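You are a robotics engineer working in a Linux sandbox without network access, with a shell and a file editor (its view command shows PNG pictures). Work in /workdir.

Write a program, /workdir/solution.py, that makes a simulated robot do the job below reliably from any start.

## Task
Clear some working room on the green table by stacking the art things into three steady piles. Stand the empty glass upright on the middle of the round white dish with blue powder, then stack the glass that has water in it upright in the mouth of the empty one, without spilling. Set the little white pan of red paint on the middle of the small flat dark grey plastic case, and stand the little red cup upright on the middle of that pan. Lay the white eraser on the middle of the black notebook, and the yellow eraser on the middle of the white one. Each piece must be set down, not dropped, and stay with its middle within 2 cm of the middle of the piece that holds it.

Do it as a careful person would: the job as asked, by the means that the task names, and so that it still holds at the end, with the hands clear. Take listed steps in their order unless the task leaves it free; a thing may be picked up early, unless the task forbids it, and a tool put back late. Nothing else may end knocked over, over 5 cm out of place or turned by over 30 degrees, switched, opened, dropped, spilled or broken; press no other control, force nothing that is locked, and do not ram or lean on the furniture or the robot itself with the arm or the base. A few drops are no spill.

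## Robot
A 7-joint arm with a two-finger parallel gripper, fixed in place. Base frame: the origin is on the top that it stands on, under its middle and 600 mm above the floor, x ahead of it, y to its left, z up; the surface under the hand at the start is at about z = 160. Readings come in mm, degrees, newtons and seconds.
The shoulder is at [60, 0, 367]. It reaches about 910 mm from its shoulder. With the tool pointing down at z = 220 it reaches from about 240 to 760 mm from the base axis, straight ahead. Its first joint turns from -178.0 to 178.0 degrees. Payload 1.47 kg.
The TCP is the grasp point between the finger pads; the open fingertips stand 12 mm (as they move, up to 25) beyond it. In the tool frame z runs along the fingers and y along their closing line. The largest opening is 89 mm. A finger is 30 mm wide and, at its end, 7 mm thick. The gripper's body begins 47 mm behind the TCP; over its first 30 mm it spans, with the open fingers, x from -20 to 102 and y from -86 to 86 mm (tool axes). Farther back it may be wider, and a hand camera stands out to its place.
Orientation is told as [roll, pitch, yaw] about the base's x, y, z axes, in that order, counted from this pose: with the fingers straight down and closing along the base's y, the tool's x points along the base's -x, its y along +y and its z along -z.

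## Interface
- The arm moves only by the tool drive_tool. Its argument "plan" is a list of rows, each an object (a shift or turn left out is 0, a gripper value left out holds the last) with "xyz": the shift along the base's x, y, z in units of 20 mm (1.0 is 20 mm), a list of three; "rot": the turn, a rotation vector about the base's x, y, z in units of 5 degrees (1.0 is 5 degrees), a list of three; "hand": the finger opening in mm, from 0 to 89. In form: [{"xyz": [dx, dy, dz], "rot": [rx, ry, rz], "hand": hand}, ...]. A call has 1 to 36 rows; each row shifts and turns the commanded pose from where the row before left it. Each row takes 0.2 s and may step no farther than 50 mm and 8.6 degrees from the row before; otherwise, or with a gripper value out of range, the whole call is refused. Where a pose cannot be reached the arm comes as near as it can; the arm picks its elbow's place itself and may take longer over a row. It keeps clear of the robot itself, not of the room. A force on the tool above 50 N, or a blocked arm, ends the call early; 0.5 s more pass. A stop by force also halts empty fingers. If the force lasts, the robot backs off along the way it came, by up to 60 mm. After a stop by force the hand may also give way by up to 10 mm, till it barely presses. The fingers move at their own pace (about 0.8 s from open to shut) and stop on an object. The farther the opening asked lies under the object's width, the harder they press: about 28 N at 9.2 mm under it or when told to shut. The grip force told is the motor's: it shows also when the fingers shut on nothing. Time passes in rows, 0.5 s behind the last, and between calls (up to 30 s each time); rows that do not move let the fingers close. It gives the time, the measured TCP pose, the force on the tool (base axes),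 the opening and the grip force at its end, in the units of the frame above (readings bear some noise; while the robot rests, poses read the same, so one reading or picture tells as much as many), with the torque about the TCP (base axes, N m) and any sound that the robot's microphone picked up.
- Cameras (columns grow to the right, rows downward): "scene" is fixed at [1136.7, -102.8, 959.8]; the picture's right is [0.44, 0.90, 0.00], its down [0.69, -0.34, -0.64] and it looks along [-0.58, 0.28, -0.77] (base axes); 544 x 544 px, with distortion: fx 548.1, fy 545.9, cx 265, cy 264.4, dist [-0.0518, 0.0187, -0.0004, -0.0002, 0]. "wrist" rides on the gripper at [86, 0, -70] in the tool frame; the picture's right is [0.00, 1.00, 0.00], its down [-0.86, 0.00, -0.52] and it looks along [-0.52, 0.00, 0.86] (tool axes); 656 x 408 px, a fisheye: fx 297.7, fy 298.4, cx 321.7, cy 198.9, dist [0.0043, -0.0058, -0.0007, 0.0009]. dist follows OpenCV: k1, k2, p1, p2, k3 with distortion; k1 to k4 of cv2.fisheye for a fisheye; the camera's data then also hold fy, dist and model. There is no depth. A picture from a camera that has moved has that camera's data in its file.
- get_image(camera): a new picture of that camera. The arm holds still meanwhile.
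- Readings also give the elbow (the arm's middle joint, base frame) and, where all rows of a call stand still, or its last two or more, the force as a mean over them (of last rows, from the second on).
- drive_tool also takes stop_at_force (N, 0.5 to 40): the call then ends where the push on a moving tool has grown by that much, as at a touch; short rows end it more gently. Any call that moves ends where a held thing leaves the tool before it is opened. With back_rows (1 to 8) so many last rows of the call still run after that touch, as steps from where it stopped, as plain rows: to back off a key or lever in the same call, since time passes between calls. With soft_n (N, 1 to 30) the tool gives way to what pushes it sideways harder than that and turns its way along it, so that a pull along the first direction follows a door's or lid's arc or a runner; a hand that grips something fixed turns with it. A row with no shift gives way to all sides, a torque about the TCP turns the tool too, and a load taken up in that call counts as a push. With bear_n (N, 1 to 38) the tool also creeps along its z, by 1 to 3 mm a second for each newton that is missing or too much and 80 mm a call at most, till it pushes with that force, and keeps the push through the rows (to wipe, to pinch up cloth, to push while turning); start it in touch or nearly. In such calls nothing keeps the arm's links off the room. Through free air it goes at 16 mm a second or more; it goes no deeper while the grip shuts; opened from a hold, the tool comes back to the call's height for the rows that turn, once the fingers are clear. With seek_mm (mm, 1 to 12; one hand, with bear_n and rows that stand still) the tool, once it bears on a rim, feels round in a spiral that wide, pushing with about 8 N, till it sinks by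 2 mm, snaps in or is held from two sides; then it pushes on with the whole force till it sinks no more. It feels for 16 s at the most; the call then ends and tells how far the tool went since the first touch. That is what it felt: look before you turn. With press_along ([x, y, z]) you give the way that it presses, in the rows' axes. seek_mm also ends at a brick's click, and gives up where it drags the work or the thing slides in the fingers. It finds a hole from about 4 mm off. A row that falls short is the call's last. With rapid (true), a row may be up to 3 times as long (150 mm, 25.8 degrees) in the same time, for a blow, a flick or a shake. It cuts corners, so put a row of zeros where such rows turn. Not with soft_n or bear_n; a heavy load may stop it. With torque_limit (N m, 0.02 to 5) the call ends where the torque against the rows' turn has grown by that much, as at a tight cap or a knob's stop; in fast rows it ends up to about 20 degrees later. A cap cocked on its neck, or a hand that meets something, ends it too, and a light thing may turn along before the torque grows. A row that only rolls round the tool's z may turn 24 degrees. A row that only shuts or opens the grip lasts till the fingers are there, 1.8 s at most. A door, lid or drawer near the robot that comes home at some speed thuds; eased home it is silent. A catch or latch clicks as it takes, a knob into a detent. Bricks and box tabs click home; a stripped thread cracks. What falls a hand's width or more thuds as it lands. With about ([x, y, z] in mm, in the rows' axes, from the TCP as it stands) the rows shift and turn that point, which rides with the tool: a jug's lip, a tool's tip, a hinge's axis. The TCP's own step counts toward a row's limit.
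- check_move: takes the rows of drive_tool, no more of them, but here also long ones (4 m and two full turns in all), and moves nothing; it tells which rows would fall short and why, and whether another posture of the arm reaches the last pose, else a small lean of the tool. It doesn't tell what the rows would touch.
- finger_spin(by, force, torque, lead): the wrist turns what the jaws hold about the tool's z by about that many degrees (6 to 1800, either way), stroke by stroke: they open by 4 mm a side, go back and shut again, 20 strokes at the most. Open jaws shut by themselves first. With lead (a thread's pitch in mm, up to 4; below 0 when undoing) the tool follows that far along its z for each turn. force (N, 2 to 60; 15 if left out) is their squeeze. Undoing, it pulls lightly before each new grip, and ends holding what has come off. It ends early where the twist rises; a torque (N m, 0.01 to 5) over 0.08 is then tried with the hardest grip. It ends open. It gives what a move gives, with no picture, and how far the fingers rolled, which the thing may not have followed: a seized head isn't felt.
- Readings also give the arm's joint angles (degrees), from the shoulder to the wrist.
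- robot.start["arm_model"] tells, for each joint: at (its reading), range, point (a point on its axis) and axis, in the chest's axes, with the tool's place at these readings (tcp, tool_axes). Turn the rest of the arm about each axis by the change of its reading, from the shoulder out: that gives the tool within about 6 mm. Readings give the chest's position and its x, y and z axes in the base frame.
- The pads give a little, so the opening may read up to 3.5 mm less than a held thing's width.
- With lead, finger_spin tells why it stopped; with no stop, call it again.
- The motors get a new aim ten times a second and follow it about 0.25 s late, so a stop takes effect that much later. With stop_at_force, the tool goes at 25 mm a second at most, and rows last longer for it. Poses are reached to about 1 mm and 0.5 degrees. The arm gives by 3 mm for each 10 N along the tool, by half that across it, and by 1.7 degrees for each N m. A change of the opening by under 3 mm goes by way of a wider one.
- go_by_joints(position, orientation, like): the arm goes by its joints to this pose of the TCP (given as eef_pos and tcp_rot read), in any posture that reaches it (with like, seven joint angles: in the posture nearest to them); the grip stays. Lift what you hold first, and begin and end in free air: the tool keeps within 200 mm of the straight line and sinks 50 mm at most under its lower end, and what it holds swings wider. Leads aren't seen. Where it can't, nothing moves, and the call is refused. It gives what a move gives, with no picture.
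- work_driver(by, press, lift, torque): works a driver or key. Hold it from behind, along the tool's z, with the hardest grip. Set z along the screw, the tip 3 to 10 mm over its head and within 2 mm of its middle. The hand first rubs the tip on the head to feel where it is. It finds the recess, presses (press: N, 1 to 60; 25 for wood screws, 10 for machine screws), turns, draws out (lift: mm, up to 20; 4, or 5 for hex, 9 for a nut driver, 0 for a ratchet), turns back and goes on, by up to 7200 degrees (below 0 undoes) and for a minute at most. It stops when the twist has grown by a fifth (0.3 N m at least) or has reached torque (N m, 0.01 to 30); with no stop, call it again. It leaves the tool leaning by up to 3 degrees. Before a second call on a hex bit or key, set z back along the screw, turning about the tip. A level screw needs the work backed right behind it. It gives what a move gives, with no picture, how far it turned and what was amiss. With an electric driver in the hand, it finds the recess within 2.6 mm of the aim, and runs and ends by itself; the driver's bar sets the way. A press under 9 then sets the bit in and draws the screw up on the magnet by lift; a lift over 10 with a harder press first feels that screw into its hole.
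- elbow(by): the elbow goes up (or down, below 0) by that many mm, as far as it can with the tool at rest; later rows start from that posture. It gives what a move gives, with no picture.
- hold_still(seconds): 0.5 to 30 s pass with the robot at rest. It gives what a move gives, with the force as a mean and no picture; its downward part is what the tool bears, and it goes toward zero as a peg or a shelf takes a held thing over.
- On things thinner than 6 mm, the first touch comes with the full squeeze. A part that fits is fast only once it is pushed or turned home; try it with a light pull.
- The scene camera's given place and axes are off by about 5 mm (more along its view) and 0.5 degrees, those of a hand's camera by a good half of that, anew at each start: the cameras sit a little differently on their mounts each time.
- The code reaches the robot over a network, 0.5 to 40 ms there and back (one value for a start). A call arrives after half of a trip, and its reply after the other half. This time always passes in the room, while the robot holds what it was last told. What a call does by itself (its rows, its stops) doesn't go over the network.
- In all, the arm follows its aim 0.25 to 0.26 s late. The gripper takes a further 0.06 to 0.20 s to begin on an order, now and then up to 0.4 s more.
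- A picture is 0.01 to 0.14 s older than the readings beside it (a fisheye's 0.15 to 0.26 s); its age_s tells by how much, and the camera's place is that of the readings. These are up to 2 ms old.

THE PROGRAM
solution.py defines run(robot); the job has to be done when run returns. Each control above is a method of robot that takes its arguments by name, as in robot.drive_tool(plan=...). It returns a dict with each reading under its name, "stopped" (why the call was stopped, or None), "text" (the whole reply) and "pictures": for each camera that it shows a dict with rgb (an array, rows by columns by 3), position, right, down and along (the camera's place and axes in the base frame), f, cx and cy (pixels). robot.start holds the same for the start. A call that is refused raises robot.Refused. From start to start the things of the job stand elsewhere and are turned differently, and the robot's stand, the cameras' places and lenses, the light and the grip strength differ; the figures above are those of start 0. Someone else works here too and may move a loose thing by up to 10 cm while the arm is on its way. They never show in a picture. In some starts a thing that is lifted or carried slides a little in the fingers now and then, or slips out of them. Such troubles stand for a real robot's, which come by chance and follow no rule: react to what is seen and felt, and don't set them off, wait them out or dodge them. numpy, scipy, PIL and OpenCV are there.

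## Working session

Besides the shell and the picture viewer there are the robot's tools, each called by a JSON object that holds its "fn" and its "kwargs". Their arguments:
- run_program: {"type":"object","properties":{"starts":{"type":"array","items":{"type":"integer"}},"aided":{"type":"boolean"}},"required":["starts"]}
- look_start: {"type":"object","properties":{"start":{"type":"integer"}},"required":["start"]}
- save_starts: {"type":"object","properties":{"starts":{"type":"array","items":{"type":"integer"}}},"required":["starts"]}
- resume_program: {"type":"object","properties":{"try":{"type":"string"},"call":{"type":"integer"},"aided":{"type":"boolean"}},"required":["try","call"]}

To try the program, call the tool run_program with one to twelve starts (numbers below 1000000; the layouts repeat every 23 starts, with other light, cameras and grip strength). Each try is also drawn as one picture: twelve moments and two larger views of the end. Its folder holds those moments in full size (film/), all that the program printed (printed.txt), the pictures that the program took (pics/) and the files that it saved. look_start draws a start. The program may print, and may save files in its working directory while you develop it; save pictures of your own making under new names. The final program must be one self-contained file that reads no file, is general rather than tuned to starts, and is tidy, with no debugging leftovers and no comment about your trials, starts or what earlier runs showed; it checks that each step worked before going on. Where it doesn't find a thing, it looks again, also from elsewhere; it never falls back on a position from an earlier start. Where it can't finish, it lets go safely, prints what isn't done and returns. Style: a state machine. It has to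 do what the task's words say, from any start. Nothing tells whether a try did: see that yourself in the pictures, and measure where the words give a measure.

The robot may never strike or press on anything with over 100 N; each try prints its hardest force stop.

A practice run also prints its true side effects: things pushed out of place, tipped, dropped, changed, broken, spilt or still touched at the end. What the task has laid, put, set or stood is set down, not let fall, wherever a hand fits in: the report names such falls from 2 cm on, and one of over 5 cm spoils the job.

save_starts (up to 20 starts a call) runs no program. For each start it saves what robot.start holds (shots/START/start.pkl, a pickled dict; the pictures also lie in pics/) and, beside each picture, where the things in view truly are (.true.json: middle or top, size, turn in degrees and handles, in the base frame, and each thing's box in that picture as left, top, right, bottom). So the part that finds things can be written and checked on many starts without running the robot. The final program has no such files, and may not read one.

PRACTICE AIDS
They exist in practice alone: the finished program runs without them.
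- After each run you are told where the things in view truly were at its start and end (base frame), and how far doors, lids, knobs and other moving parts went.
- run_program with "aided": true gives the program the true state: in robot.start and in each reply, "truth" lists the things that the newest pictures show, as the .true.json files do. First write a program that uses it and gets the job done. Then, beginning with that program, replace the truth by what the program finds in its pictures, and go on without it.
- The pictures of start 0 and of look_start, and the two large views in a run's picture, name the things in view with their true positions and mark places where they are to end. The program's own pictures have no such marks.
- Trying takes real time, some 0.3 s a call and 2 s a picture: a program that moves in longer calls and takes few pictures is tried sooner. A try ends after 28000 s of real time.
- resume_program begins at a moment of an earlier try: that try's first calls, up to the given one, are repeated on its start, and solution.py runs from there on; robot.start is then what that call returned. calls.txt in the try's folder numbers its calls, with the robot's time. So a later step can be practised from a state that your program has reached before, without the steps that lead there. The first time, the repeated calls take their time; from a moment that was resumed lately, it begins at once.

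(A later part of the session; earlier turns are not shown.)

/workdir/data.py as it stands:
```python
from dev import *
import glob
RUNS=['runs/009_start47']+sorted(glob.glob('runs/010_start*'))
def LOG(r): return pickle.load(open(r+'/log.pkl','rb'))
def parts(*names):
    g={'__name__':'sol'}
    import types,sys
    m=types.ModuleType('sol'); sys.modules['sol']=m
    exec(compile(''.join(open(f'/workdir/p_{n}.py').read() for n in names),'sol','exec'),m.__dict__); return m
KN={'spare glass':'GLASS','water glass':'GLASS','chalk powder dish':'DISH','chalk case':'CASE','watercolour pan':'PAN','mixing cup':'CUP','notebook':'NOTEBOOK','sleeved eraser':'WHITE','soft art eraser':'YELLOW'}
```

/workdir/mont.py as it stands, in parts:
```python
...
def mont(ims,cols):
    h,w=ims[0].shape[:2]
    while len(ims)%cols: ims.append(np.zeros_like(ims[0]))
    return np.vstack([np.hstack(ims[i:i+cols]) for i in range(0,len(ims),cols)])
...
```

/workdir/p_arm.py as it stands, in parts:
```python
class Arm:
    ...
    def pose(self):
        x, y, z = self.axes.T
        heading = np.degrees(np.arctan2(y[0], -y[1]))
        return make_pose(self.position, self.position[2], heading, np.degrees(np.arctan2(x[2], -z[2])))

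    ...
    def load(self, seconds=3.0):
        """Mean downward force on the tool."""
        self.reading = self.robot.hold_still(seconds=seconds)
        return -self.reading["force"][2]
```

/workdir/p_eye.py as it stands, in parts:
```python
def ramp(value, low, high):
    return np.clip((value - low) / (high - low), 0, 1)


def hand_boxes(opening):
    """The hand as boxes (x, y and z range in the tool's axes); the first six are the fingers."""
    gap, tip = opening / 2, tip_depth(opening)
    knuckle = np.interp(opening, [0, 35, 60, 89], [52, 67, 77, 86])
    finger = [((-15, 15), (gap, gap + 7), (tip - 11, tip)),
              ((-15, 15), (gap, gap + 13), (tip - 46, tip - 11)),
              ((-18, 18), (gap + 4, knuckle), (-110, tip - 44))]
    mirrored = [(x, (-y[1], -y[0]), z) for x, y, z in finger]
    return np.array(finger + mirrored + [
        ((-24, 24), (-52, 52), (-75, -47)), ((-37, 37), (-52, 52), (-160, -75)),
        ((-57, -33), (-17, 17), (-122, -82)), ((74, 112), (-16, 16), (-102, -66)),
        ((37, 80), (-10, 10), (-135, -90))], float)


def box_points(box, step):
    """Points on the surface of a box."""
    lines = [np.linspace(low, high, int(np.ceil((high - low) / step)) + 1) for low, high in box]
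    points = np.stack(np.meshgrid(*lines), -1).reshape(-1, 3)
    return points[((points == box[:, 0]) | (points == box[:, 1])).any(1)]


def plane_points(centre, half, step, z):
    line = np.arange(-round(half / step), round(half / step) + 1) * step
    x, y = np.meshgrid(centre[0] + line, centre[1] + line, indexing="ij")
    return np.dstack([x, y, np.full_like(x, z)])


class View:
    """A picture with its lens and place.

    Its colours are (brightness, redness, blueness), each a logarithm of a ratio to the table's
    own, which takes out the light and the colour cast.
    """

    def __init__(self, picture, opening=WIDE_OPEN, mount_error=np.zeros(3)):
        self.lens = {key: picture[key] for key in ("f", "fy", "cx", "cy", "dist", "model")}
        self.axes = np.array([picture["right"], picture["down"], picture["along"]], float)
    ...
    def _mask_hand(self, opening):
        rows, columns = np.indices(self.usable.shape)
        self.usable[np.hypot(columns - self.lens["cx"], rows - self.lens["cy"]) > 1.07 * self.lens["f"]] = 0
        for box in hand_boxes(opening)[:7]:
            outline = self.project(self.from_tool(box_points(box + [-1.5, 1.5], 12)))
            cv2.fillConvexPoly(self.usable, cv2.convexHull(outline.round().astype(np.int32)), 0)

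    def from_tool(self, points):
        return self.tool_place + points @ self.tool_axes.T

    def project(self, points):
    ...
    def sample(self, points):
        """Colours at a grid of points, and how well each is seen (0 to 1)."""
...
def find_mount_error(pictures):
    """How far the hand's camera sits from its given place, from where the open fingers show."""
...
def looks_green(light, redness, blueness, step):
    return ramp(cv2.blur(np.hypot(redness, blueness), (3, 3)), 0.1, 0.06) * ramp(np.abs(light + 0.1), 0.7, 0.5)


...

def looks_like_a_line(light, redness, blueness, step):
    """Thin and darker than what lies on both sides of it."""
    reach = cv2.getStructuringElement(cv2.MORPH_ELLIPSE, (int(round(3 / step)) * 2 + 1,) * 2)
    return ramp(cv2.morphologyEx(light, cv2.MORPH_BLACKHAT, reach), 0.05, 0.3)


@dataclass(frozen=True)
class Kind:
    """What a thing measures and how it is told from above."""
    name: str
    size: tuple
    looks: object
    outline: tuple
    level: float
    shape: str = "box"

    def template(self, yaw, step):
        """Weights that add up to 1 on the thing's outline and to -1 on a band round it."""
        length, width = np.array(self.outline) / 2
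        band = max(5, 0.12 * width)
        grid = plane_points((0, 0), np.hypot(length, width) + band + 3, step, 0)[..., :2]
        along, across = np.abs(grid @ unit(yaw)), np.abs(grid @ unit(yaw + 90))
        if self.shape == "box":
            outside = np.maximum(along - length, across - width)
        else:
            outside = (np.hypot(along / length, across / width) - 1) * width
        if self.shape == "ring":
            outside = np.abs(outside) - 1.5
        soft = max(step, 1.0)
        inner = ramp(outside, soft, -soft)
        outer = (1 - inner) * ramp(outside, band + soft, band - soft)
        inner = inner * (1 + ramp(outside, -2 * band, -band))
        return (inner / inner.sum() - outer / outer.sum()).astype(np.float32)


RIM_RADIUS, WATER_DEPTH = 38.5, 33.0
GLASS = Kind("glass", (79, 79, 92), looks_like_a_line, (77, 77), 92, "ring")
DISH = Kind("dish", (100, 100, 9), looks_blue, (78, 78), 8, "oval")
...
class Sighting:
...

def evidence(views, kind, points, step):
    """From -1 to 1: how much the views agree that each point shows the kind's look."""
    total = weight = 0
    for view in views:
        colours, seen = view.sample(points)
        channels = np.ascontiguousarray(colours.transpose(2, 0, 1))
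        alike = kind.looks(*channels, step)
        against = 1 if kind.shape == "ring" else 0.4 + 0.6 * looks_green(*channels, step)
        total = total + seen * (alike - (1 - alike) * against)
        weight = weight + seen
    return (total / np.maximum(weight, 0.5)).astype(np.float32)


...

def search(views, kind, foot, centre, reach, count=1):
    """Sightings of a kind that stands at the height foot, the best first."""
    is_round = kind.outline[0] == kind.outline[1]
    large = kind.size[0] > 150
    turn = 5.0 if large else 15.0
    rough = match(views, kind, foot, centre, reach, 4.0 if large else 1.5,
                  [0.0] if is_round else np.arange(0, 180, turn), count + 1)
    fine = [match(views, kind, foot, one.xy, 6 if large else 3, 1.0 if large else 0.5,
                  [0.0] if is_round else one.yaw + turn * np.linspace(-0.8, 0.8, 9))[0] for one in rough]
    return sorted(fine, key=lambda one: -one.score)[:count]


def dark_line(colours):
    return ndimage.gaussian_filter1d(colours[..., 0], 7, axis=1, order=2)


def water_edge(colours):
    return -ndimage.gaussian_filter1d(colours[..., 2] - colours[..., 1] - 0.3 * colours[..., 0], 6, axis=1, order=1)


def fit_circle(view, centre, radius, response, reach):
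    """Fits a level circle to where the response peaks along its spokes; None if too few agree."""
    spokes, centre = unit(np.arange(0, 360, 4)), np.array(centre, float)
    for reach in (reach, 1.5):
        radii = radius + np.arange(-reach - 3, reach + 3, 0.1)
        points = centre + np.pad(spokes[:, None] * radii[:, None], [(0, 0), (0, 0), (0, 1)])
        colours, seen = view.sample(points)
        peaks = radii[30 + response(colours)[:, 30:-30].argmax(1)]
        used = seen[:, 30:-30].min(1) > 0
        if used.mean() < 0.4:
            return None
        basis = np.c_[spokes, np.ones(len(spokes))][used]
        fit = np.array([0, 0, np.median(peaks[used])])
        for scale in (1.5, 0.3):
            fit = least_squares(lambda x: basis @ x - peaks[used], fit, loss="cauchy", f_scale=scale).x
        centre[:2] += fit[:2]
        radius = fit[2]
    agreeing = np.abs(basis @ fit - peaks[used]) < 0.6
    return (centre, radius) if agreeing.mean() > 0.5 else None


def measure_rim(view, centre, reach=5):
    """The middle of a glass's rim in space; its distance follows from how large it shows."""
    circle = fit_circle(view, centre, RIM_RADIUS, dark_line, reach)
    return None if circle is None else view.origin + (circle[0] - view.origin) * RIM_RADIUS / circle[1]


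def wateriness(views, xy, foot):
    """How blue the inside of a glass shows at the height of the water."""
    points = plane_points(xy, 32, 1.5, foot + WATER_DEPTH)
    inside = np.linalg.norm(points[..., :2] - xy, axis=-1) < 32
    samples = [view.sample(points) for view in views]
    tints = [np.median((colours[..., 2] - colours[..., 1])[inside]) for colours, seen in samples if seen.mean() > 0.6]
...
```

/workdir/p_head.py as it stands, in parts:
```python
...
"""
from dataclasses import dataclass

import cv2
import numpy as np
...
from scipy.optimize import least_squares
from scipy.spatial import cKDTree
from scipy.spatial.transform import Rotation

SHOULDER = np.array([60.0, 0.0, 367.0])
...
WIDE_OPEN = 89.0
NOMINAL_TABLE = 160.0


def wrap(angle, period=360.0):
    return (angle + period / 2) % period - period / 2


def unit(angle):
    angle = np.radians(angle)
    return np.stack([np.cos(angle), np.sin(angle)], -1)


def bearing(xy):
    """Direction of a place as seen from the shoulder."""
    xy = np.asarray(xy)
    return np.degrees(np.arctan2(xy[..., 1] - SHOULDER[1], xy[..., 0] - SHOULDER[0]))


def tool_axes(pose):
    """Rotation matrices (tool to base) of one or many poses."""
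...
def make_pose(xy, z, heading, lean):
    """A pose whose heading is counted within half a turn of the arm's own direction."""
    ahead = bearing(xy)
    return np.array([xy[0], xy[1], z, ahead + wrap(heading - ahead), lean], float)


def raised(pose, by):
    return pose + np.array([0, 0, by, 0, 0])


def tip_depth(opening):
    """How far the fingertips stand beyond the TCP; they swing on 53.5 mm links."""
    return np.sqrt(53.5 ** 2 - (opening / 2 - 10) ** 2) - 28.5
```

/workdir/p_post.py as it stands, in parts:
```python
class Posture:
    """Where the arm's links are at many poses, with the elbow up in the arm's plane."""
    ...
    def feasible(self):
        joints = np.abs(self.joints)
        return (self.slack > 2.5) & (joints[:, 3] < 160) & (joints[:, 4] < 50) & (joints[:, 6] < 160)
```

View /workdir/v/a.png

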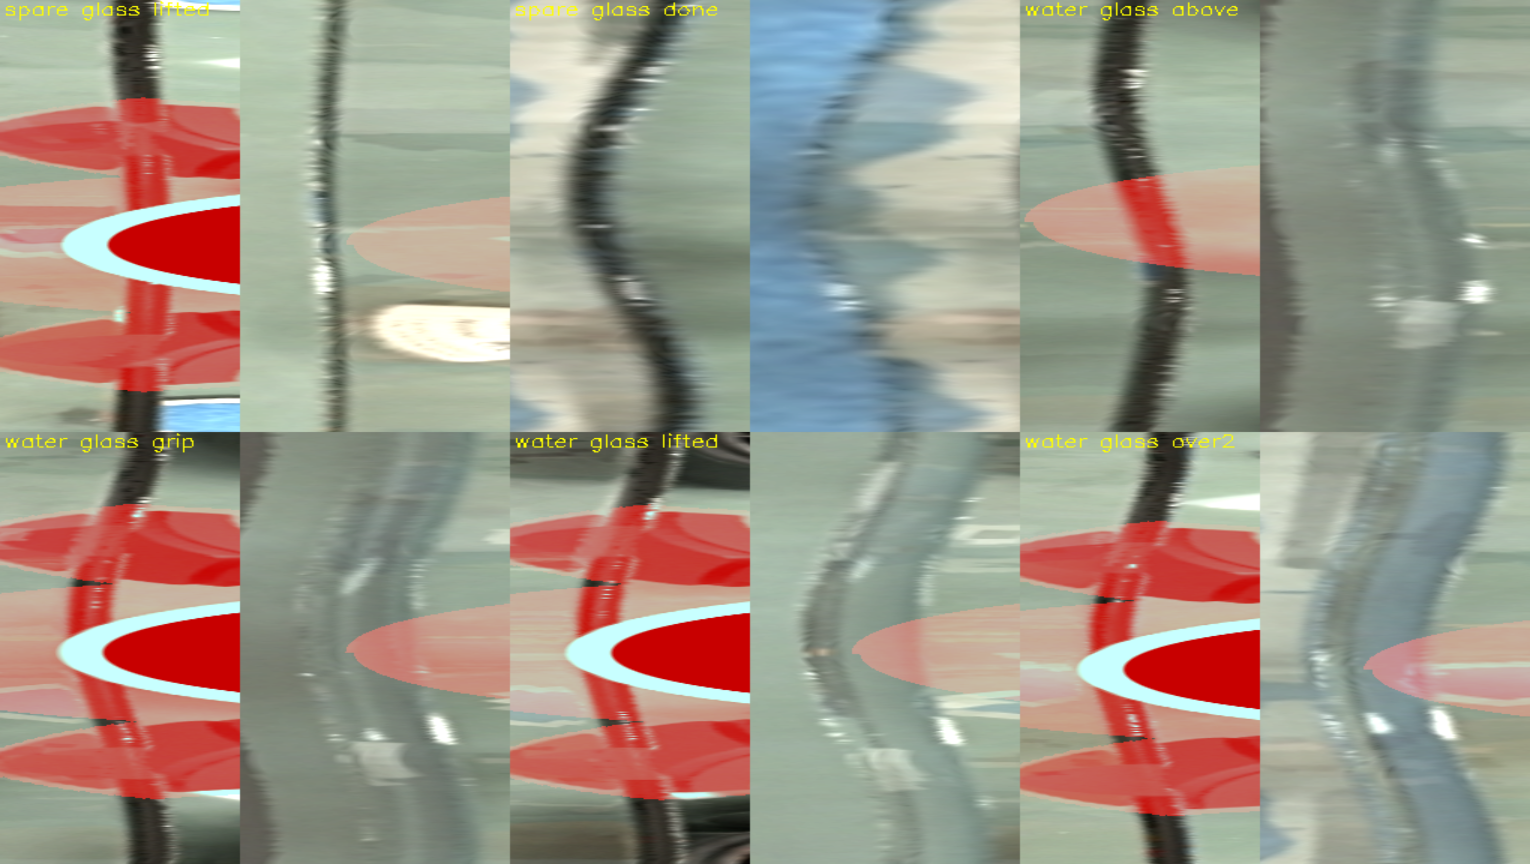

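```bash
cd /workdir && python - <<'E'
s=open('p_eye.py').read()
a=s.index('def dark_line'); 
s=s[:a]+'''def dark_line(colours):
    return ndimage.gaussian_filter1d(np.minimum(colours[..., 0], 0.1), 11, axis=1, order=2)


def water_edge(colours):
    return -ndimage.gaussian_filter1d(colours[..., 2] - colours[..., 1], 7, axis=1, order=1)


def fit_circle(view, centre, radius, response, reach):
    """Fits a level circle to where the response peaks along its spokes; None if too few agree."""
    spokes, centre = unit(np.arange(0, 360, 3)), np.array(centre, float)
    basis = np.c_[spokes, np.ones(len(spokes))]
    for reach in (reach, 2.0):
        radii = radius + np.arange(-reach - 4, reach + 4, 0.1)
        colours, _ = view.sample(centre + np.pad(spokes[:, None] * radii[:, None], [(0, 0), (0, 0), (0, 1)]))
        strength = ndimage.uniform_filter1d(response(colours)[:, 40:-40], 3, axis=0, mode="wrap")
        peaks = radii[40 + strength.argmax(1)]
        used = strength.max(1) >= 0.5 * np.median(strength.max(1))
        fit = np.array([0, 0, np.median(peaks[used])])
        for scale in (1.5, 0.3):
            fit = least_squares(lambda x: (basis @ x - peaks)[used], fit, loss="cauchy", f_scale=scale).x
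        centre[:2] += fit[:2]
        radius = fit[2]
    agreeing = used & (np.abs(basis @ fit - peaks) < 0.5)
    return (centre, radius) if agreeing.mean() > 0.4 else None


def measure_rim(view, centre):
    """The middle of a glass's rim in space; its distance follows from how large it shows."""
    circle = fit_circle(view, centre, RIM_RADIUS, dark_line, 5)
    return None if circle is None else view.origin + (circle[0] - view.origin) * RIM_RADIUS / circle[1]


def wateriness(view, xy, foot):
    """How much bluer a glass shows, from above, just inside the water's edge than outside it."""
    radii = WATER_RADIUS + np.r_[-4:-1:0.5, 1.5:4.5:0.5]
    ring = unit(np.arange(0, 360, 3))[:, None] * radii[:, None] + xy
    colours, _ = view.sample(np.dstack([ring, np.full(ring.shape[:2], foot + WATER_DEPTH)]))
    tint = colours[..., 2] - colours[..., 1]
    return np.median(tint[:, :6].mean(1) - tint[:, 6:].mean(1))
'''
s=s.replace('RIM_RADIUS, WATER_DEPTH = 38.5, 33.0','RIM_RADIUS, WATER_RADIUS, WATER_DEPTH = 38.2, 36.8, 33.0')
open('p_eye.py','w').write(s)
E
cat > t.py <<'E'
from data import *
S=parts('head','post','arm','eye'); M=pickle.load(open('mount.pkl','rb')); np.set_printoptions(precision=2)
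for r in RUNS:
    L=LOG(r); V=[S.View(c,89,M[r]) for t,c,_,_ in L[2:8]]; o=[]
    for n in('spare glass','water glass'):
        t,c,_,tr=[l for l in L if l[0]==n][0]; P=np.array([x for x in tr if x['name']==n][0]['centre'][:2]); v=S.View(c,89,M[r])
        m=S.measure_rim(v,[*(P+2),252]); w=S.fit_circle(v,[*P,193],36.8,S.water_edge,3)
        ws=np.array([S.wateriness(u,P,160) for u in V if u.sample(np.r_[P,193][None,None])[1]>.9])
        o.append(f"{np.mean(ws):.3f} {S.wateriness(v,m[:2],160):.3f} {m-[*P,252]} {w and (np.round(w[0][:2]-m[:2],2),round(float(w[1]),1))} {(P-v.origin[:2]).round()}")
    print(r[-2:],' | '.join(o))
A=[x for x in load('runs/006_start0')+load('runs/007_start0') if x[1]['model']=='fisheye']
e=S.find_mount_error([x[1] for x in A if x[2]['opening']>88]); print(e)
for tag,c,last,tr in A:
    if not(77<last['opening']<79): continue
    v=S.View(c,78,e); p=np.array(last['eef_pos']); m=S.measure_rim(v,p+[0,0,13]); w=m is not None and S.fit_circle(v,m-[0,0,59],36.8,S.water_edge,3)
    print(tag,m is not None and ((m-v.tool_place)@v.tool_axes,m),w and (w[0][:2]-m[:2],round(float(w[1]),2)),Rot.from_matrix(v.tool_axes@S.tool_axes([0,0,0,S.bearing(p),50]).T).as_rotvec(degrees=True))
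E
python t.py
```

```text
47 -0.010 -0.001 [ 0.33  0.13 -0.76] None [-2. -2.] | -0.008 0.062 [-0.15 -0.05 -0.49] (array([ 0.68, -0.09]), 36.9) [-1. -2.]
48 -0.006 -0.008 [-0.01  1.   -0.39] None [-4. -0.] | -0.024 0.029 [ 0.18  1.24 -0.27] (array([ 1.84, -0.79]), 37.1) [ 19. -11.]
49 -0.006 -0.002 [ 0.28 -0.67 -0.4 ] None [ 1. -2.] | -0.008 0.034 [ 0.29 -1.   -0.72] (array([ 0.51, -0.2 ]), 37.0) [-0. -1.]
54 -0.003 -0.002 [ 0.18 -0.61  0.15] (array([-0.83,  2.15]), 33.4) [-2.  4.] | -0.011 0.031 [ 0.22 -0.63 -0.63] (array([1.85, 0.5 ]), 37.0) [19.  5.]
57 -0.004 -0.000 [-0.37 -0.96 -0.21] None [-2.  1.] | 0.002 0.031 [-0.45 -0.97 -0.24] (array([-0.05,  0.42]), 37.2) [-2.  3.]
60 -0.006 -0.003 [-0.25 -0.86 -0.35] (array([-2.58,  3.48]), 34.7) [-3. -0.] | -0.005 0.052 [-0.3  -0.69 -0.39] (array([-0.42, -0.06]), 37.2) [-4.  0.]
61 -0.004 0.003 [0.66 0.9  0.98] None [-0. -3.] | -0.004 0.048 [ 0.39  0.84 -0.05] (array([ 2.15, -0.21]), 37.1) [30. -6.]
63 -0.005 0.001 [1.03 0.58 0.13] None [-1. -4.] | -0.005 0.051 [ 0.77  0.4  -0.36] (array([ 1.85, -0.1 ]), 37.1) [24. -6.]
66 -0.005 -0.000 [ 0.11 -0.42  0.22] None [-4.  2.] | -0.004 0.036 [ 0.18 -0.37 -0.23] (array([-0.14,  0.85]), 37.3) [-3.  4.]
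[ 0.74  0.43 -0.39]
spare glass grip (array([12.31, -0.11, -9.89]), array([698.58, 275.97, 252.31])) None [ 0.11  0.1  -0.39]
spare glass lifted (array([12.47, -0.  , -9.92]), array([696.22, 276.74, 385.85])) None [-0.16 -0.22  0.  ]
spare glass over (array([12.3 , -0.15, -9.71]), array([856.22, 247.06, 387.48])) None [ 0.35  0.06 -0.04]
spare glass over2 (array([12.28, -0.02, -9.88]), array([856.18, 246.32, 278.8 ])) (array([-0.3 ,  1.08]), 34.72) [-0.12  0.27  0.02]
spare glass down (array([12.34, -0.04, -9.97]), array([855.09, 244.01, 261.49])) None [-0.14  0.3   0.14]
water glass grip (array([10.44, -0.  , -5.66]), array([916.21,  51.67, 251.76])) (array([ 0.18, -0.02]), 38.23) [ 0.13  0.23 -0.6 ]
water glass lifted (array([10.41,  0.03, -5.49]), array([916.37,  47.75, 382.92])) (array([ 0.32, -0.16]), 38.16) [-0.1  -0.02  0.18]
water glass over (array([10.66, -0.01, -5.77]), array([858.92, 246.95, 381.6 ])) (array([1.3 , 0.51]), 36.8) [0.23 0.07 0.4 ]
water glass over2 (array([10.67, -0.08, -5.75]), array([857.25, 246.28, 360.1 ])) (array([0.58, 0.34]), 37.75) [ 0.22  0.11 -0.13]
water glass down (array([10.71,  0.  , -5.82]), array([857.87, 246.66, 353.06])) (array([0.63, 0.04]), 37.91) [-0.04  0.1  -0.16]
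t (array([10.93, -0.02, -5.04]), array([857.39, 246.28, 357.83])) (array([ 0.39, -0.25]), 37.83) [-0.1   0.2  -0.28]
t (array([10.93,  0.  , -5.02]), array([854.83, 245.33, 357.61])) (array([ 0.28, -0.3 ]), 37.83) [-0.12  0.18 -0.26]
t (array([10.91, -0.  , -5.02]), array([854.88, 244.37, 358.41])) (array([ 0.23, -0.28]), 37.81) [-0.1   0.21 -0.22]
stop (array([10.92,  0.01, -5.08]), array([855.71, 244.79, 334.75])) (array([ 0.12, -0.18]), 38.16) [-0.13  0.23 -0.21]
stop2 (array([10.88, -0.03, -5.07]), array([855.75, 244.89, 333.91])) (array([ 0.03, -0.19]), 38.17) [-0.09  0.19 -0.22]
```

```bash
cd /workdir && python - <<'E'
s=open('p_eye.py').read()
s=s.replace('38.2, 36.8, 33.0','38.2, 35.1, 45.0')
# shared outline distance
s=s.replace('''class View:
''','''def outline_gap(offsets, yaw, size, shape):
    """Distance of points from a box's or an oval's outline round the origin; below 0 inside it."""
    along, across = np.abs(offsets @ unit(yaw)), np.abs(offsets @ unit(yaw + 90))
    length, width = size[0] / 2, size[1] / 2
    if shape == "box":
        return np.maximum(along - length, across - width)
    radius = np.hypot(along, across) + 1e-9
    return radius - radius / (np.hypot(along / length, across / width) + 1e-9)


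class View:
''',1)
a=s.index('        length, width = np.array(self.outline) / 2'); b=s.index('        if self.shape == "ring":')
s=s[:a]+'''        band = max(5, 0.06 * self.outline[1])
        grid = plane_points((0, 0), np.hypot(*self.outline) / 2 + band + 3, step, 0)[..., :2]
        outside = outline_gap(grid + 0.01, yaw, self.outline, self.shape)
'''+s[b:]
s=s.replace('''        for box in hand_boxes(opening)[:7]:
            outline = self.project(self.from_tool(box_points(box + [-1.5, 1.5], 12)))
            cv2.fillConvexPoly(self.usable, cv2.convexHull(outline.round().astype(np.int32)), 0)
''','''        body = [np.array([(-20, 20), (y, y + 26), (-75, -44)]) for y in range(-52, 52, 26)]
        for box in [*hand_boxes(opening)[:6], *body]:
            self.hide(self.from_tool(box_points(box + [-1.5, 1.5], 12)))

    def hide(self, points):
        """Marks what lies behind a convex thing as unseen."""
        cv2.fillConvexPoly(self.usable, cv2.convexHull(self.project(points).round().astype(np.int32)), 0)
''')
s=s.replace('''((-15, 15), (gap, gap + 7), (tip - 11, tip)),
              ((-15, 15), (gap, gap + 13), (tip - 46, tip - 11)),
              ((-18, 18), (gap + 4, knuckle), (-110, tip - 44))]''','''((-15, 15), (gap, gap + 8), (tip - 16, tip)),
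              ((-15, 15), (gap, gap + 11), (tip - 46, tip - 16)),
              ((-18, 18), (gap + 4, knuckle), (-110, tip - 44))]''')
s=s.replace('''    level: float
    shape: str = "box"
''','''    level: float
    enough: float
    shape: str = "box"
''')
s=s.replace('''    """What a thing measures and how it is told from above."""''','''    """A thing's size, and the look and outline that it shows from above at a level over its foot."""''')
a=s.index('GLASS = Kind'); b=s.index('@dataclass\nclass Sighting')
s=s[:a]+'''GLASS = Kind((78.5, 78.5, 92), looks_like_a_line, (76.4, 76.4), 92, 0.17, "ring")
DISH = Kind((100, 100, 9), looks_blue, (78, 78), 8, 0.38, "oval")
CASE = Kind((54, 33, 12), looks_smoky, (54, 34), 6, 0.52)
PAN = Kind((44, 32, 11), looks_bright_red, (39, 27), 10, 0.46)
CUP = Kind((50, 39, 21), looks_deep_red, (48, 40), 17, 0.5, "oval")
NOTEBOOK = Kind((210, 155, 13), looks_black, (210, 153), 10, 0.52)
WHITE_ERASER = Kind((60, 24, 12), looks_white, (60, 25), 9, 0.54)
YELLOW_ERASER = Kind((45, 22, 11), looks_yellow, (45, 22), 8, 0.5)


'''+s[b:]
s=s.replace("    name: str\n    size: tuple","    size: tuple")
a=s.index('def evidence('); b=s.index('def search(')
s=s[:a]+'''def agreement(views, look, points):
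    """The share of the views that show a look at each point, and how well the point is seen at all."""
    step = points[1, 0, 0] - points[0, 0, 0]
    total = weight = np.zeros(points.shape[:2], np.float32)
    for view in views:
        colours, seen = view.sample(points)
        total = total + seen * look(*np.ascontiguousarray(colours.transpose(2, 0, 1)), step)
        weight = weight + seen
    return (total / np.maximum(weight, 0.5)).astype(np.float32), np.minimum(2 * weight, 1)


def match(views, kind, foot, centre, reach, step, yaws, count=1):
    """The places near the centre where the kind's template fits best."""
    points = plane_points(centre, reach + np.hypot(*kind.outline) / 2 + 30, step, foot + kind.level)
    votes, seen = agreement(views, kind.vote, points)
    scores = np.stack([cv2.filter2D(votes, -1, kind.template(yaw, step)) for yaw in yaws]) / 2
    best = np.where(np.linalg.norm(points[..., :2] - centre, axis=-1) <= reach, scores.max(0), -1)
    found = []
    for _ in range(count):
        i, j = np.unravel_index(best.argmax(), best.shape)
        yaw = yaws[scores[:, i, j].argmax()]
        in_sight = cv2.filter2D(seen, -1, np.abs(kind.template(yaw, step)))[i, j] / 2
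        found.append(Sighting(points[i, j, :2].copy(), yaw, best[i, j] / max(in_sight, 0.65)))
        best[np.linalg.norm(points[..., :2] - points[i, j, :2], axis=-1) < kind.size[1]] = -1
    return found


'''+s[b:]
s=s.replace('''    def template(self, yaw, step):''','''    def vote(self, *colours):
        """1 for the thing's look, -1 for bare table, and less against it for anything else."""
        alike = self.looks(*colours)
        return alike - (1 - alike) * (1 if self.shape == "ring" else 0.4 + 0.6 * looks_green(*colours))

    def template(self, yaw, step):''')
s=s.replace('''def looks_like_a_line(''','''def looks_solid(light, redness, blueness, step):
    """Dark or teal, as the sharpener, its plug and the toolbox are."""
    teal = ramp(blueness - redness, 0.07, 0.13) * ramp(blueness - redness, 0.5, 0.4) * ramp(light, 0.3, 0.1)
    return np.maximum(teal, ramp(light, -0.55, -0.75) * ramp(redness, 0.5, 0.3))


def looks_cluttered(light, redness, blueness, step):
    return np.maximum(ramp(light, 0.2, 0.35) * ramp(redness, 0.04, 0.08), looks_solid(light, redness, blueness, step))


def looks_like_a_line(''')
s=s.replace('''    return sorted(fine, key=lambda one: -one.score)[:count]''','''    return sorted((one for one in fine if one.score >= kind.enough), key=lambda one: -one.score)[:count]''')
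open('p_eye.py','w').write(s)
E
sed -i "s/'WHITE'/'WHITE_ERASER'/;s/'YELLOW'/'YELLOW_ERASER'/" data.py
cat > p_world.py <<'E'


@dataclass(eq=False)
class Thing:
    name: str
    kind: Kind
    xy: np.ndarray = None
    yaw: float = 0.0
    foot: float = 0.0

    @property
    def top(self):
        return self.foot + self.kind.size[2]

    @property
    def seat(self):
        """The height at which the next piece of a pile stands on it."""
        return self.top - (NEST_DEPTH if self.kind is GLASS else 0)

    def gap(self, xy):
        return outline_gap(xy - self.xy, self.yaw, self.kind.size, self.kind.shape)


class Footprint:
    """Cells of the table that something stands on, up to the height top."""

    def __init__(self, points, taken, top):
        self.corner, self.step, self.top = points[0, 0, :2], points[1, 0, 0] - points[0, 0, 0], top
        self.gaps = np.full(taken.shape, 1000.0)
        if taken.any():
            self.gaps = (ndimage.distance_transform_edt(~taken) - ndimage.distance_transform_edt(taken)) * self.step

    def gap(self, xy):
        cells = np.moveaxis((xy - self.corner) / self.step, -1, 0)
        return ndimage.map_coordinates(self.gaps, cells, order=0, cval=1000.0)


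def opened(mask, cells):
    return ndimage.binary_opening(mask, np.ones((cells, cells)))


class Table:
    """The table top with its fixtures and the things of the job."""

    def __init__(self, things):
        self.things = things
        self.z = NOMINAL_TABLE
        self.middle = 0.0
        self.fixtures = []
        self.clutter = None

    @property
    def centre(self):
        return SHOULDER[:2] + 620 * unit(self.middle)

    def find_middle(self, views):
        """The bearing that halves the green surface within reach."""
        points = plane_points(SHOULDER, 900, 8, self.z)
        reach = np.linalg.norm(points[..., :2] - SHOULDER[:2], axis=-1)
        green = opened(agreement(views, looks_green, points)[0] > 0.5, 3) & (reach > 300) & (reach < 900)
        if green.any():
            self.middle = np.median(bearing(points[green]))

    def find_height(self, views):
        """Checks the height where the lines of sight to the blue powder cross."""
        normals, targets = [], []
        for view in views:
            for dish in search([view], DISH, self.z, self.centre, 450):
                ray = np.r_[dish.xy, self.z + DISH.level] - view.origin
                normals.append(np.eye(3) - np.outer(ray, ray) / (ray @ ray))
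                targets.append(normals[-1] @ view.origin)
        if len(normals) >= 3:
            crossing = np.linalg.solve(sum(normals), sum(targets))
            scatter = max(np.linalg.norm(n @ crossing - t) for n, t in zip(normals, targets))
            if scatter < 4 and abs(crossing[2] - DISH.level - self.z) > 8:
                self.z = crossing[2] - DISH.level

    def map_fixtures(self, views):
        """Carves out what else stands on the table, layer by layer."""
        def plane(height):
            return plane_points(self.centre, 520, 2, self.z + height)

        green = opened(agreement(views, looks_green, plane(0))[0] > 0.5, 9)
        hull = cv2.convexHull(np.argwhere(green)[:, ::-1].astype(np.int32))
        allowed = cv2.fillConvexPoly(np.zeros(green.shape, np.uint8), hull, 1) > 0
        low = allowed.copy()
        for thing in self.known():
            low &= thing.gap(plane(0)[..., :2]) > (6 if thing.kind is not GLASS else -20)
            allowed &= thing.gap(plane(0)[..., :2]) > (45 if thing.kind is NOTEBOOK else 0)
        self.clutter = Footprint(plane(8), low & (agreement(views, looks_cluttered, plane(8))[0] > 0.5), self.z + 11)
        self.fixtures = []
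        for height, top in ((28, 40), (60, 80), (100, 115)):
            solid = ndimage.binary_closing(agreement(views, looks_solid, plane(height))[0] > 0.7, np.ones((2, 2)))
            solid = opened(ndimage.binary_fill_holes(solid), 5 if height < 50 else 9)
            self.fixtures.append(Footprint(plane(height), solid & allowed, self.z + top))
            allowed = allowed & ndimage.binary_dilation(solid, iterations=3)

    def clutter_near(self, thing, view):
        """The low clutter round a thing, as sharp as a close view shows it."""
        points = plane_points(thing.xy, 70, 0.5, self.z + 9)
        cluttered, seen = agreement([view], looks_cluttered, points)
        mapped = self.clutter.gap(points[..., :2])
        taken = np.where(seen > 0.5, (cluttered > 0.5) & (mapped < 6), mapped < 0) & (thing.gap(points[..., :2]) > 2)
        return Footprint(points, opened(taken, 5), self.clutter.top)

    def known(self):
        return [thing for thing in self.things if thing.xy is not None]

    def obstacles(self, *without):
        return self.fixtures + [thing for thing in self.known() if thing not in without]

    def height_under(self, piece, xy):
        """The height of what a piece would stand on at a place."""
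        rank = self.things.index(piece)
        below = [thing for thing in self.things[:rank] if thing.xy is not None and thing.gap(xy) < 0]
        return max([self.z] + [thing.seat for thing in below])
E
cat > p_plan.py <<'E'


@dataclass(eq=False)
class Grip:
    """How the hand takes a piece: the piece's middle lies ahead of the TCP, its foot lower by drop."""
    piece: Thing
    pose: np.ndarray
    width: float
    opening: float
    ahead: float
    drop: float
    turn: float

    def over(self, xy, foot, heading):
        """The pose that holds the piece with its middle and foot there."""
        return make_pose(xy - self.ahead * unit(heading), foot + self.drop, heading, self.pose[4])

    def load_points(self, poses):
        """Points on the held piece at many poses."""
        length, width, height = self.piece.kind.size
        points = box_points(np.array([(-length / 2, length / 2), (-width / 2, width / 2), (0, height)]), 14)
        if self.piece.kind.shape != "box":
            points[:, :2] /= np.maximum(np.hypot(points[:, 0] / length, points[:, 1] / width) * 2, 1)[:, None]
        yaw = poses[:, 3:4] + self.turn
        flat = points[:, :1] * unit(yaw) + points[:, 1:2] * unit(yaw + 90) + self.ahead * unit(poses[:, 3:4])
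        return poses[:, None, :3] + np.dstack([flat, np.broadcast_to(points[:, 2] - self.drop, flat.shape[:2])])


def gaps(points, obstacles):
    """The least distance of each pose's points from the obstacles, which all stand like columns."""
    least = np.full(points.shape[:2], 100.0)
    for obstacle in obstacles:
        aside, above = obstacle.gap(points[..., :2]), points[..., 2] - obstacle.top
        least = np.minimum(least, np.where((aside > 0) & (above > 0), np.hypot(aside, above), np.maximum(aside, above)))
    return least


def on_tool(poses, boxes, step):
    points = np.concatenate([box_points(box, step) for box in boxes])
    return poses[:, None, :3] + points @ tool_axes(poses).transpose(0, 2, 1)


def arm_gaps(poses, opening, obstacles):
    """The least distance of the hand behind the fingertips and of the wrist from the obstacles."""
    arm, along = Posture(poses), tool_axes(poses)[:, :, 2]
    balls = [arm.flange + along * by for by in (-40, 0, 40, 85)] + [arm.wrist + arm.hinge * by for by in (-40, 0, 40)]
    balls += [arm.wrist - arm.forearm * by for by in (50, 100, 150, 200)]
    hand = on_tool(poses, np.delete(hand_boxes(opening), [0, 3], 0), 16)
    return np.minimum(gaps(hand, obstacles).min(1), gaps(np.stack(balls, 1), obstacles).min(1) - 45)


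def stance_costs(poses, opening, obstacles):
    """How awkward each pose is; infinite where it, or the way up from it, is out of reach."""
    reachable = Posture(poses).feasible & Posture(raised(poses, HOVER)).feasible
    tips = gaps(on_tool(poses, hand_boxes(opening)[[0, 3]], 4), obstacles)
    tight = np.maximum(20 - arm_gaps(poses, opening, obstacles), 0)
    costs = 3 * np.maximum(4 - tips.min(1), 0) + 150 * np.maximum(1 - tips, 0).mean(1) + 0.15 * tight ** 2
    return np.where(reachable, costs + 0.02 * np.abs(poses[:, 3] - bearing(poses)), np.inf)


def plan_placing(grip, xy, foot, yaw, obstacles):
    """The best pose to set the held piece down there, along the given yaw if it can; and its cost."""
    if grip.piece.kind is GLASS:
        turns = np.arange(-20.0, 21, 5)
        headings, costs = bearing(xy) + turns, 0.3 * np.abs(turns)
    else:
        turns = np.arange(0.0, 360, 15)
        headings, costs = yaw - grip.turn + turns, 0.25 * np.abs(wrap(turns, 180))
    poses = np.array([grip.over(xy, foot, heading) for heading in headings])
    costs = costs + stance_costs(poses, release_opening(grip), obstacles)
    return poses[costs.argmin()], costs.min()


def release_opening(grip):
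    return min(grip.width + 14, WIDE_OPEN)


def glass_grips(glass):
    """Groups of grips just under the rim, leaning so that the camera looks down into the glass."""
    drop = GLASS.size[2] - 13
    for lean in (50, 45, 55):
        for ahead in (0, 4, 8, 12):
            turns = np.arange(-20.0, 21, 5)
            grips = [Grip(glass, make_pose(glass.xy - ahead * unit(heading), glass.foot + drop, heading, lean),
                          GLASS.size[0], WIDE_OPEN, ahead, drop, 0) for heading in bearing(glass.xy) + turns]
            yield grips, 0.3 * np.abs(turns) + 0.6 * abs(lean - 50) + ahead


def small_grips(piece):
    """Groups of grips across and along a small piece, shifted a little where room is short."""
    length, width, height = piece.kind.size
    boxy = piece.kind.shape == "box"
    for turn, span, side in ((0, width, length), (90, length, width)):
        shifts = [ahead for ahead in (0, -4, 4, -8, 8) if abs(ahead) <= (side / 5 if boxy else 0)]
        for lean in (0, 15, -15, 30, -30):
            slant = np.radians(abs(lean))
            drop = max(height - 13, 3) + tip_depth(span) * np.cos(slant) + 15 * np.sin(slant)
            for spare, asides in ((16, (0,)), (9, (0, -3.5, 3.5))):
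                options = [(piece.yaw - turn + flip, ahead, aside)
                           for flip in (0, 180) for ahead in shifts for aside in asides]
                grips = [Grip(piece, make_pose(piece.xy - ahead * unit(heading) + aside * unit(heading + 90),
                                               piece.foot + drop, heading, lean), span, span + spare, ahead, drop, turn)
                         for heading, ahead, aside in options]
                costs = np.array([0.6 * abs(ahead) + 1.5 * abs(aside) for _, ahead, aside in options])
                yield grips, costs + 0.3 * abs(lean) + 4 * (lean < 0) + 0.4 * (16 - spare) + 6 * (turn != 0)


def plan_grip(piece, holder, obstacles, refused):
    """The best grip that also lets the piece be set on its holder; None if there is none."""
    best, least, placing = None, np.inf, {}
    for grips, costs in glass_grips(piece) if piece.kind is GLASS else small_grips(piece):
        first = grips[0]
        if costs.min() >= least:
            continue
        key = (first.pose[4], first.turn, first.ahead)
        if key not in placing:
            placing[key] = plan_placing(first, holder.xy, holder.seat, holder.yaw, obstacles)[1]
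        poses = np.array([grip.pose for grip in grips])
        costs = costs + placing[key] + stance_costs(poses, first.opening, obstacles)
        for grip in refused:
            alike = np.abs(wrap(poses[:, 3] - grip.pose[3], 180)) < 15
            costs += alike * (10 + 60 * ramp(np.linalg.norm(poses[:, :2] - grip.pose[:2], axis=1), 5, 2))
        if costs.min() < least:
            best, least = grips[costs.argmin()], costs.min()
    return best


def plan_route(start, goal, opening, grip, obstacles):
    """Poses to pass on the lowest roomy way from one free pose to another; None if there is none."""
    def lifted(pose, z):
        return raised(pose, max(z - pose[2], 0))

    halfway, low = (start + goal) / 2, min(start[2], goal[2])
    leaning, upright = sorted((start, goal), key=lambda pose: -abs(pose[4]))
    turned = np.array([bearing(halfway) + leaning[3] - bearing(leaning), upright[4]])
    aside = unit(np.degrees(np.arctan2(*(goal - start)[1::-1])) + 90)
    places = [halfway[:2] + by * aside for by in (0, 70, -70, 140, -140)] + [SHOULDER[:2] + 520 * unit(bearing(halfway))]
    vias = [np.r_[xy, halfway[2], angles] for xy in places for angles in (halfway[3:], turned)]
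    best, least = None, np.inf
    for rise in (0, 30, 60, 100, 140, 190):
        for via in [None] + vias:
            corners = [start, lifted(start, low + rise), via, lifted(goal, low + rise), goal]
            corners = [lifted(pose, low + rise) if pose is via else pose for pose in corners if pose is not None]
            legs = [np.linalg.norm((b - a) * [1, 1, 1, 2, 2]) for a, b in zip(corners, corners[1:])]
            cost = 0.1 * sum(legs) + 0.2 * rise + 5 * (via is not None)
            if cost >= least:
                continue
            poses = np.concatenate([np.linspace(a, b, int(leg / 15) + 2)
                                    for a, b, leg in zip(corners, corners[1:], legs)])
            away = np.minimum(*[np.linalg.norm((poses - end) * [1, 1, 1, 2, 2], axis=1) for end in (start, goal)])
            if not Posture(poses).feasible[away > 5].all():
                continue
            room = np.minimum(arm_gaps(poses, opening, obstacles),
                              gaps(on_tool(poses, hand_boxes(opening)[[0, 3]], 16), obstacles).min(1))
            if grip:
                room = np.minimum(room, gaps(grip.load_points(poses), obstacles).min(1))
            wanted = np.minimum(25, min(room[0], room[-1]) + 0.3 * away)
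            cost += 0.5 * (np.maximum(wanted - room, 0) ** 2).sum()
            if cost < least:
                best, least = [b for b, leg in zip(corners[1:], legs) if leg > 0.2], cost
    return best
E
python - <<'E'
s=open('/workdir/p_head.py').read()
if 'HOVER' not in s:
    s=s.replace('NOMINAL_TABLE = 160.0','NOMINAL_TABLE = 160.0\nHOVER = 60.0\nNEST_DEPTH = 19.0').replace('from scipy.spatial import cKDTree\n','').replace('from dataclasses import dataclass\n','from dataclasses import dataclass\nfrom enum import Enum, auto\n')
open('/workdir/p_head.py','w').write(s)
E
cat > t.py <<'E'
from data import *
S=parts('head','post','arm','eye','world','plan'); M=pickle.load(open('mount.pkl','rb'))
ORDER=['chalk powder dish','spare glass','water glass','chalk case','watercolour pan','mixing cup','notebook','sleeved eraser','soft art eraser']
out=[]
for r in RUNS:
    L=LOG(r); V=[S.View(c,89,M[r]) for t,c,_,_ in L[2:8]]; T={}
    for l in L[:8]: T.update({t['name']:t for t in l[3]})
    th=[S.Thing(n,getattr(S,KN[n]),np.array(T[n]['centre'][:2]),T[n]['yaw']+90*(n=='notebook'),160) for n in ORDER]
    tb=S.Table(th); t0=time.time(); tb.find_middle(V); tb.find_height(V); t1=time.time(); tb.map_fixtures(V); t2=time.time()
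    print(r[-2:],round(tb.middle),tb.z,round(t1-t0,1),round(t2-t1,1),end=' ')
    im=np.zeros(tb.clutter.gaps.shape+(3,),np.uint8); im[tb.clutter.gaps<0]=(90,90,90)
    for f,c in zip(tb.fixtures,[(255,0,0),(0,255,0),(0,0,255)]): im[f.gaps<0]=c
    P=S.plane_points(tb.centre,520,2,0)[...,:2]
    for t in th: im[abs(t.gap(P))<1.2]=255
    for i in (1,2,4,5,7,8):
        p,h=th[i],th[i-1]; c=[l[1] for l in L if l[0]==p.name][0]
        near=tb.clutter_near(p,S.View(c,89,M[r]))
        g=S.plan_grip(p,h,tb.obstacles(p)+[near],[])
        if g is None: print('NONE',end=' | '); continue
        q,cost=S.plan_placing(g,h.xy,h.seat,h.yaw,tb.obstacles(p))
        rt=S.plan_route(S.raised(g.pose,35),S.raised(q,45),g.width,g,tb.obstacles(p))
        print(f"h{g.pose[3]-S.bearing(g.pose):.0f} l{g.pose[4]:.0f} t{g.turn} a{g.ahead} o{g.opening-g.width:.0f} c{S.stance_costs(g.pose[None],g.opening,tb.obstacles(p)+[near])[0]:.0f}/{cost:.0f} r{rt and (len(rt),int(max(x[2] for x in rt)-g.drop-160))}",end=' | ')
        if rt: cv2.polylines(im,[np.round((np.array([g.pose]+rt)[:,:2]-P[0,0])[:,::-1]/2).astype(np.int32)],False,(0,255,255))
        p.xy,p.foot,p.yaw=h.xy,h.seat,h.yaw
    print(round(time.time()-t2)); out.append(im[::-1,::-1].copy())
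cv2.imwrite('v/a.png',mont(out,3))
E
python t.py
```

```text
47 18 160.0 2.5 2.0 h0 l45 t0 a0 o10 c0/2 r(1, 54) | h0 l50 t0 a0 o10 c0/0 r(3, 135) | h-54 l15 t0 a4 o16 c2/18 r(1, 57) | h84 l30 t0 a0 o16 c2/14 r(1, 68) | h-22 l15 t0 a0 o16 c0/2 r(1, 58) | h-100 l30 t90 a4 o9 c8/1 r(1, 70) | 4
48 -27 160.0 2.3 1.9 h0 l45 t0 a0 o10 c0/24 r(1, 54) | h-10 l50 t0 a8 o10 c23/0 r(2, 127) | h26 l0 t0 a0 o16 c1/1 r(1, 57) | h-22 l0 t0 a0 o16 c0/1 r(1, 67) | h-14 l0 t0 a0 o16 c0/1 r(1, 58) | h-34 l0 t0 a0 o16 c1/1 r(1, 69) | 3
49 21 160.0 2.6 1.9 h0 l45 t0 a0 o10 c0/38 r(1, 54) | h-5 l45 t0 a0 o10 c57/0 r(3, 135) | h88 l0 t0 a0 o16 c2/2 r(1, 57) | h20 l0 t0 a0 o16 c0/2 r(1, 67) | h73 l0 t90 a0 o16 c2/1 r(2, 58) | h-107 l30 t90 a4 o16 c20/2 r(1, 70) | 4
54 21 160.0 2.3 1.7 h0 l50 t0 a0 o10 c0/0 r(2, 54) | h0 l50 t0 a4 o10 c0/0 r(2, 127) | h66 l0 t0 a0 o16 c1/0 r(1, 57) | h45 l0 t0 a0 o16 c1/0 r(1, 67) | h73 l0 t90 a-4 o16 c2/1 r(2, 58) | h158 l0 t0 a0 o16 c3/1 r(2, 69) | 3
57 20 160.0 2.5 2.1 h0 l50 t0 a0 o10 c0/0 r(1, 54) | h-10 l50 t0 a0 o10 c0/0 r(3, 135) | h36 l0 t0 a0 o16 c1/7 r(1, 57) | h6 l0 t0 a0 o16 c5/7 r(1, 67) | h67 l0 t90 a0 o16 c1/1 r(2, 58) | h75 l0 t90 a0 o16 c50/1 r(2, 70) | 5
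60 21 160.0 2.3 1.8 h0 l50 t0 a0 o10 c0/1 r(3, 175) | h0 l50 t0 a0 o10 c0/0 r(3, 135) | h1 l0 t0 a0 o16 c0/0 r(1, 57) | h-61 l0 t0 a0 o16 c1/0 r(1, 67) | h-104 l30 t90 a0 o16 c4/1 r(1, 58) | h-41 l0 t0 a0 o16 c1/1 r(1, 69) | 3
61 21 160.0 2.4 1.9 h0 l50 t0 a0 o10 c0/3 r(2, 54) | h0 l50 t0 a12 o10 c0/0 r(1, 127) | h-21 l0 t0 a0 o16 c0/2 r(1, 57) | h98 l15 t0 a0 o16 c12/2 r(1, 68) | h68 l0 t90 a0 o16 c1/0 r(3, 95) | h-35 l0 t0 a0 o16 c1/2 r(1, 69) | 4
63 16 160.0 2.6 2.0 h0 l50 t0 a0 o10 c0/0 r(4, 95) | h5 l55 t0 a4 o10 c3/0 r(1, 127) | h-0 l15 t0 a0 o16 c0/1 r(1, 57) | h-72 l0 t90 a0 o16 c1/1 r(2, 67) | h-22 l0 t0 a0 o16 c0/2 r(1, 58) | h-50 l0 t0 a0 o16 c1/1 r(1, 69) | 3
66 21 160.0 2.5 1.9 h0 l50 t0 a0 o10 c0/0 r(2, 54) | h0 l50 t0 a0 o10 c0/0 r(3, 135) | h4 l0 t0 a-8 o16 c0/1 r(1, 57) | h49 l0 t90 a0 o16 c1/1 r(1, 67) | h78 l15 t90 a-4 o16 c147/1 r(4, 95) | h70 l15 t90 a0 o16 c2/1 r(1, 70) | 5
```

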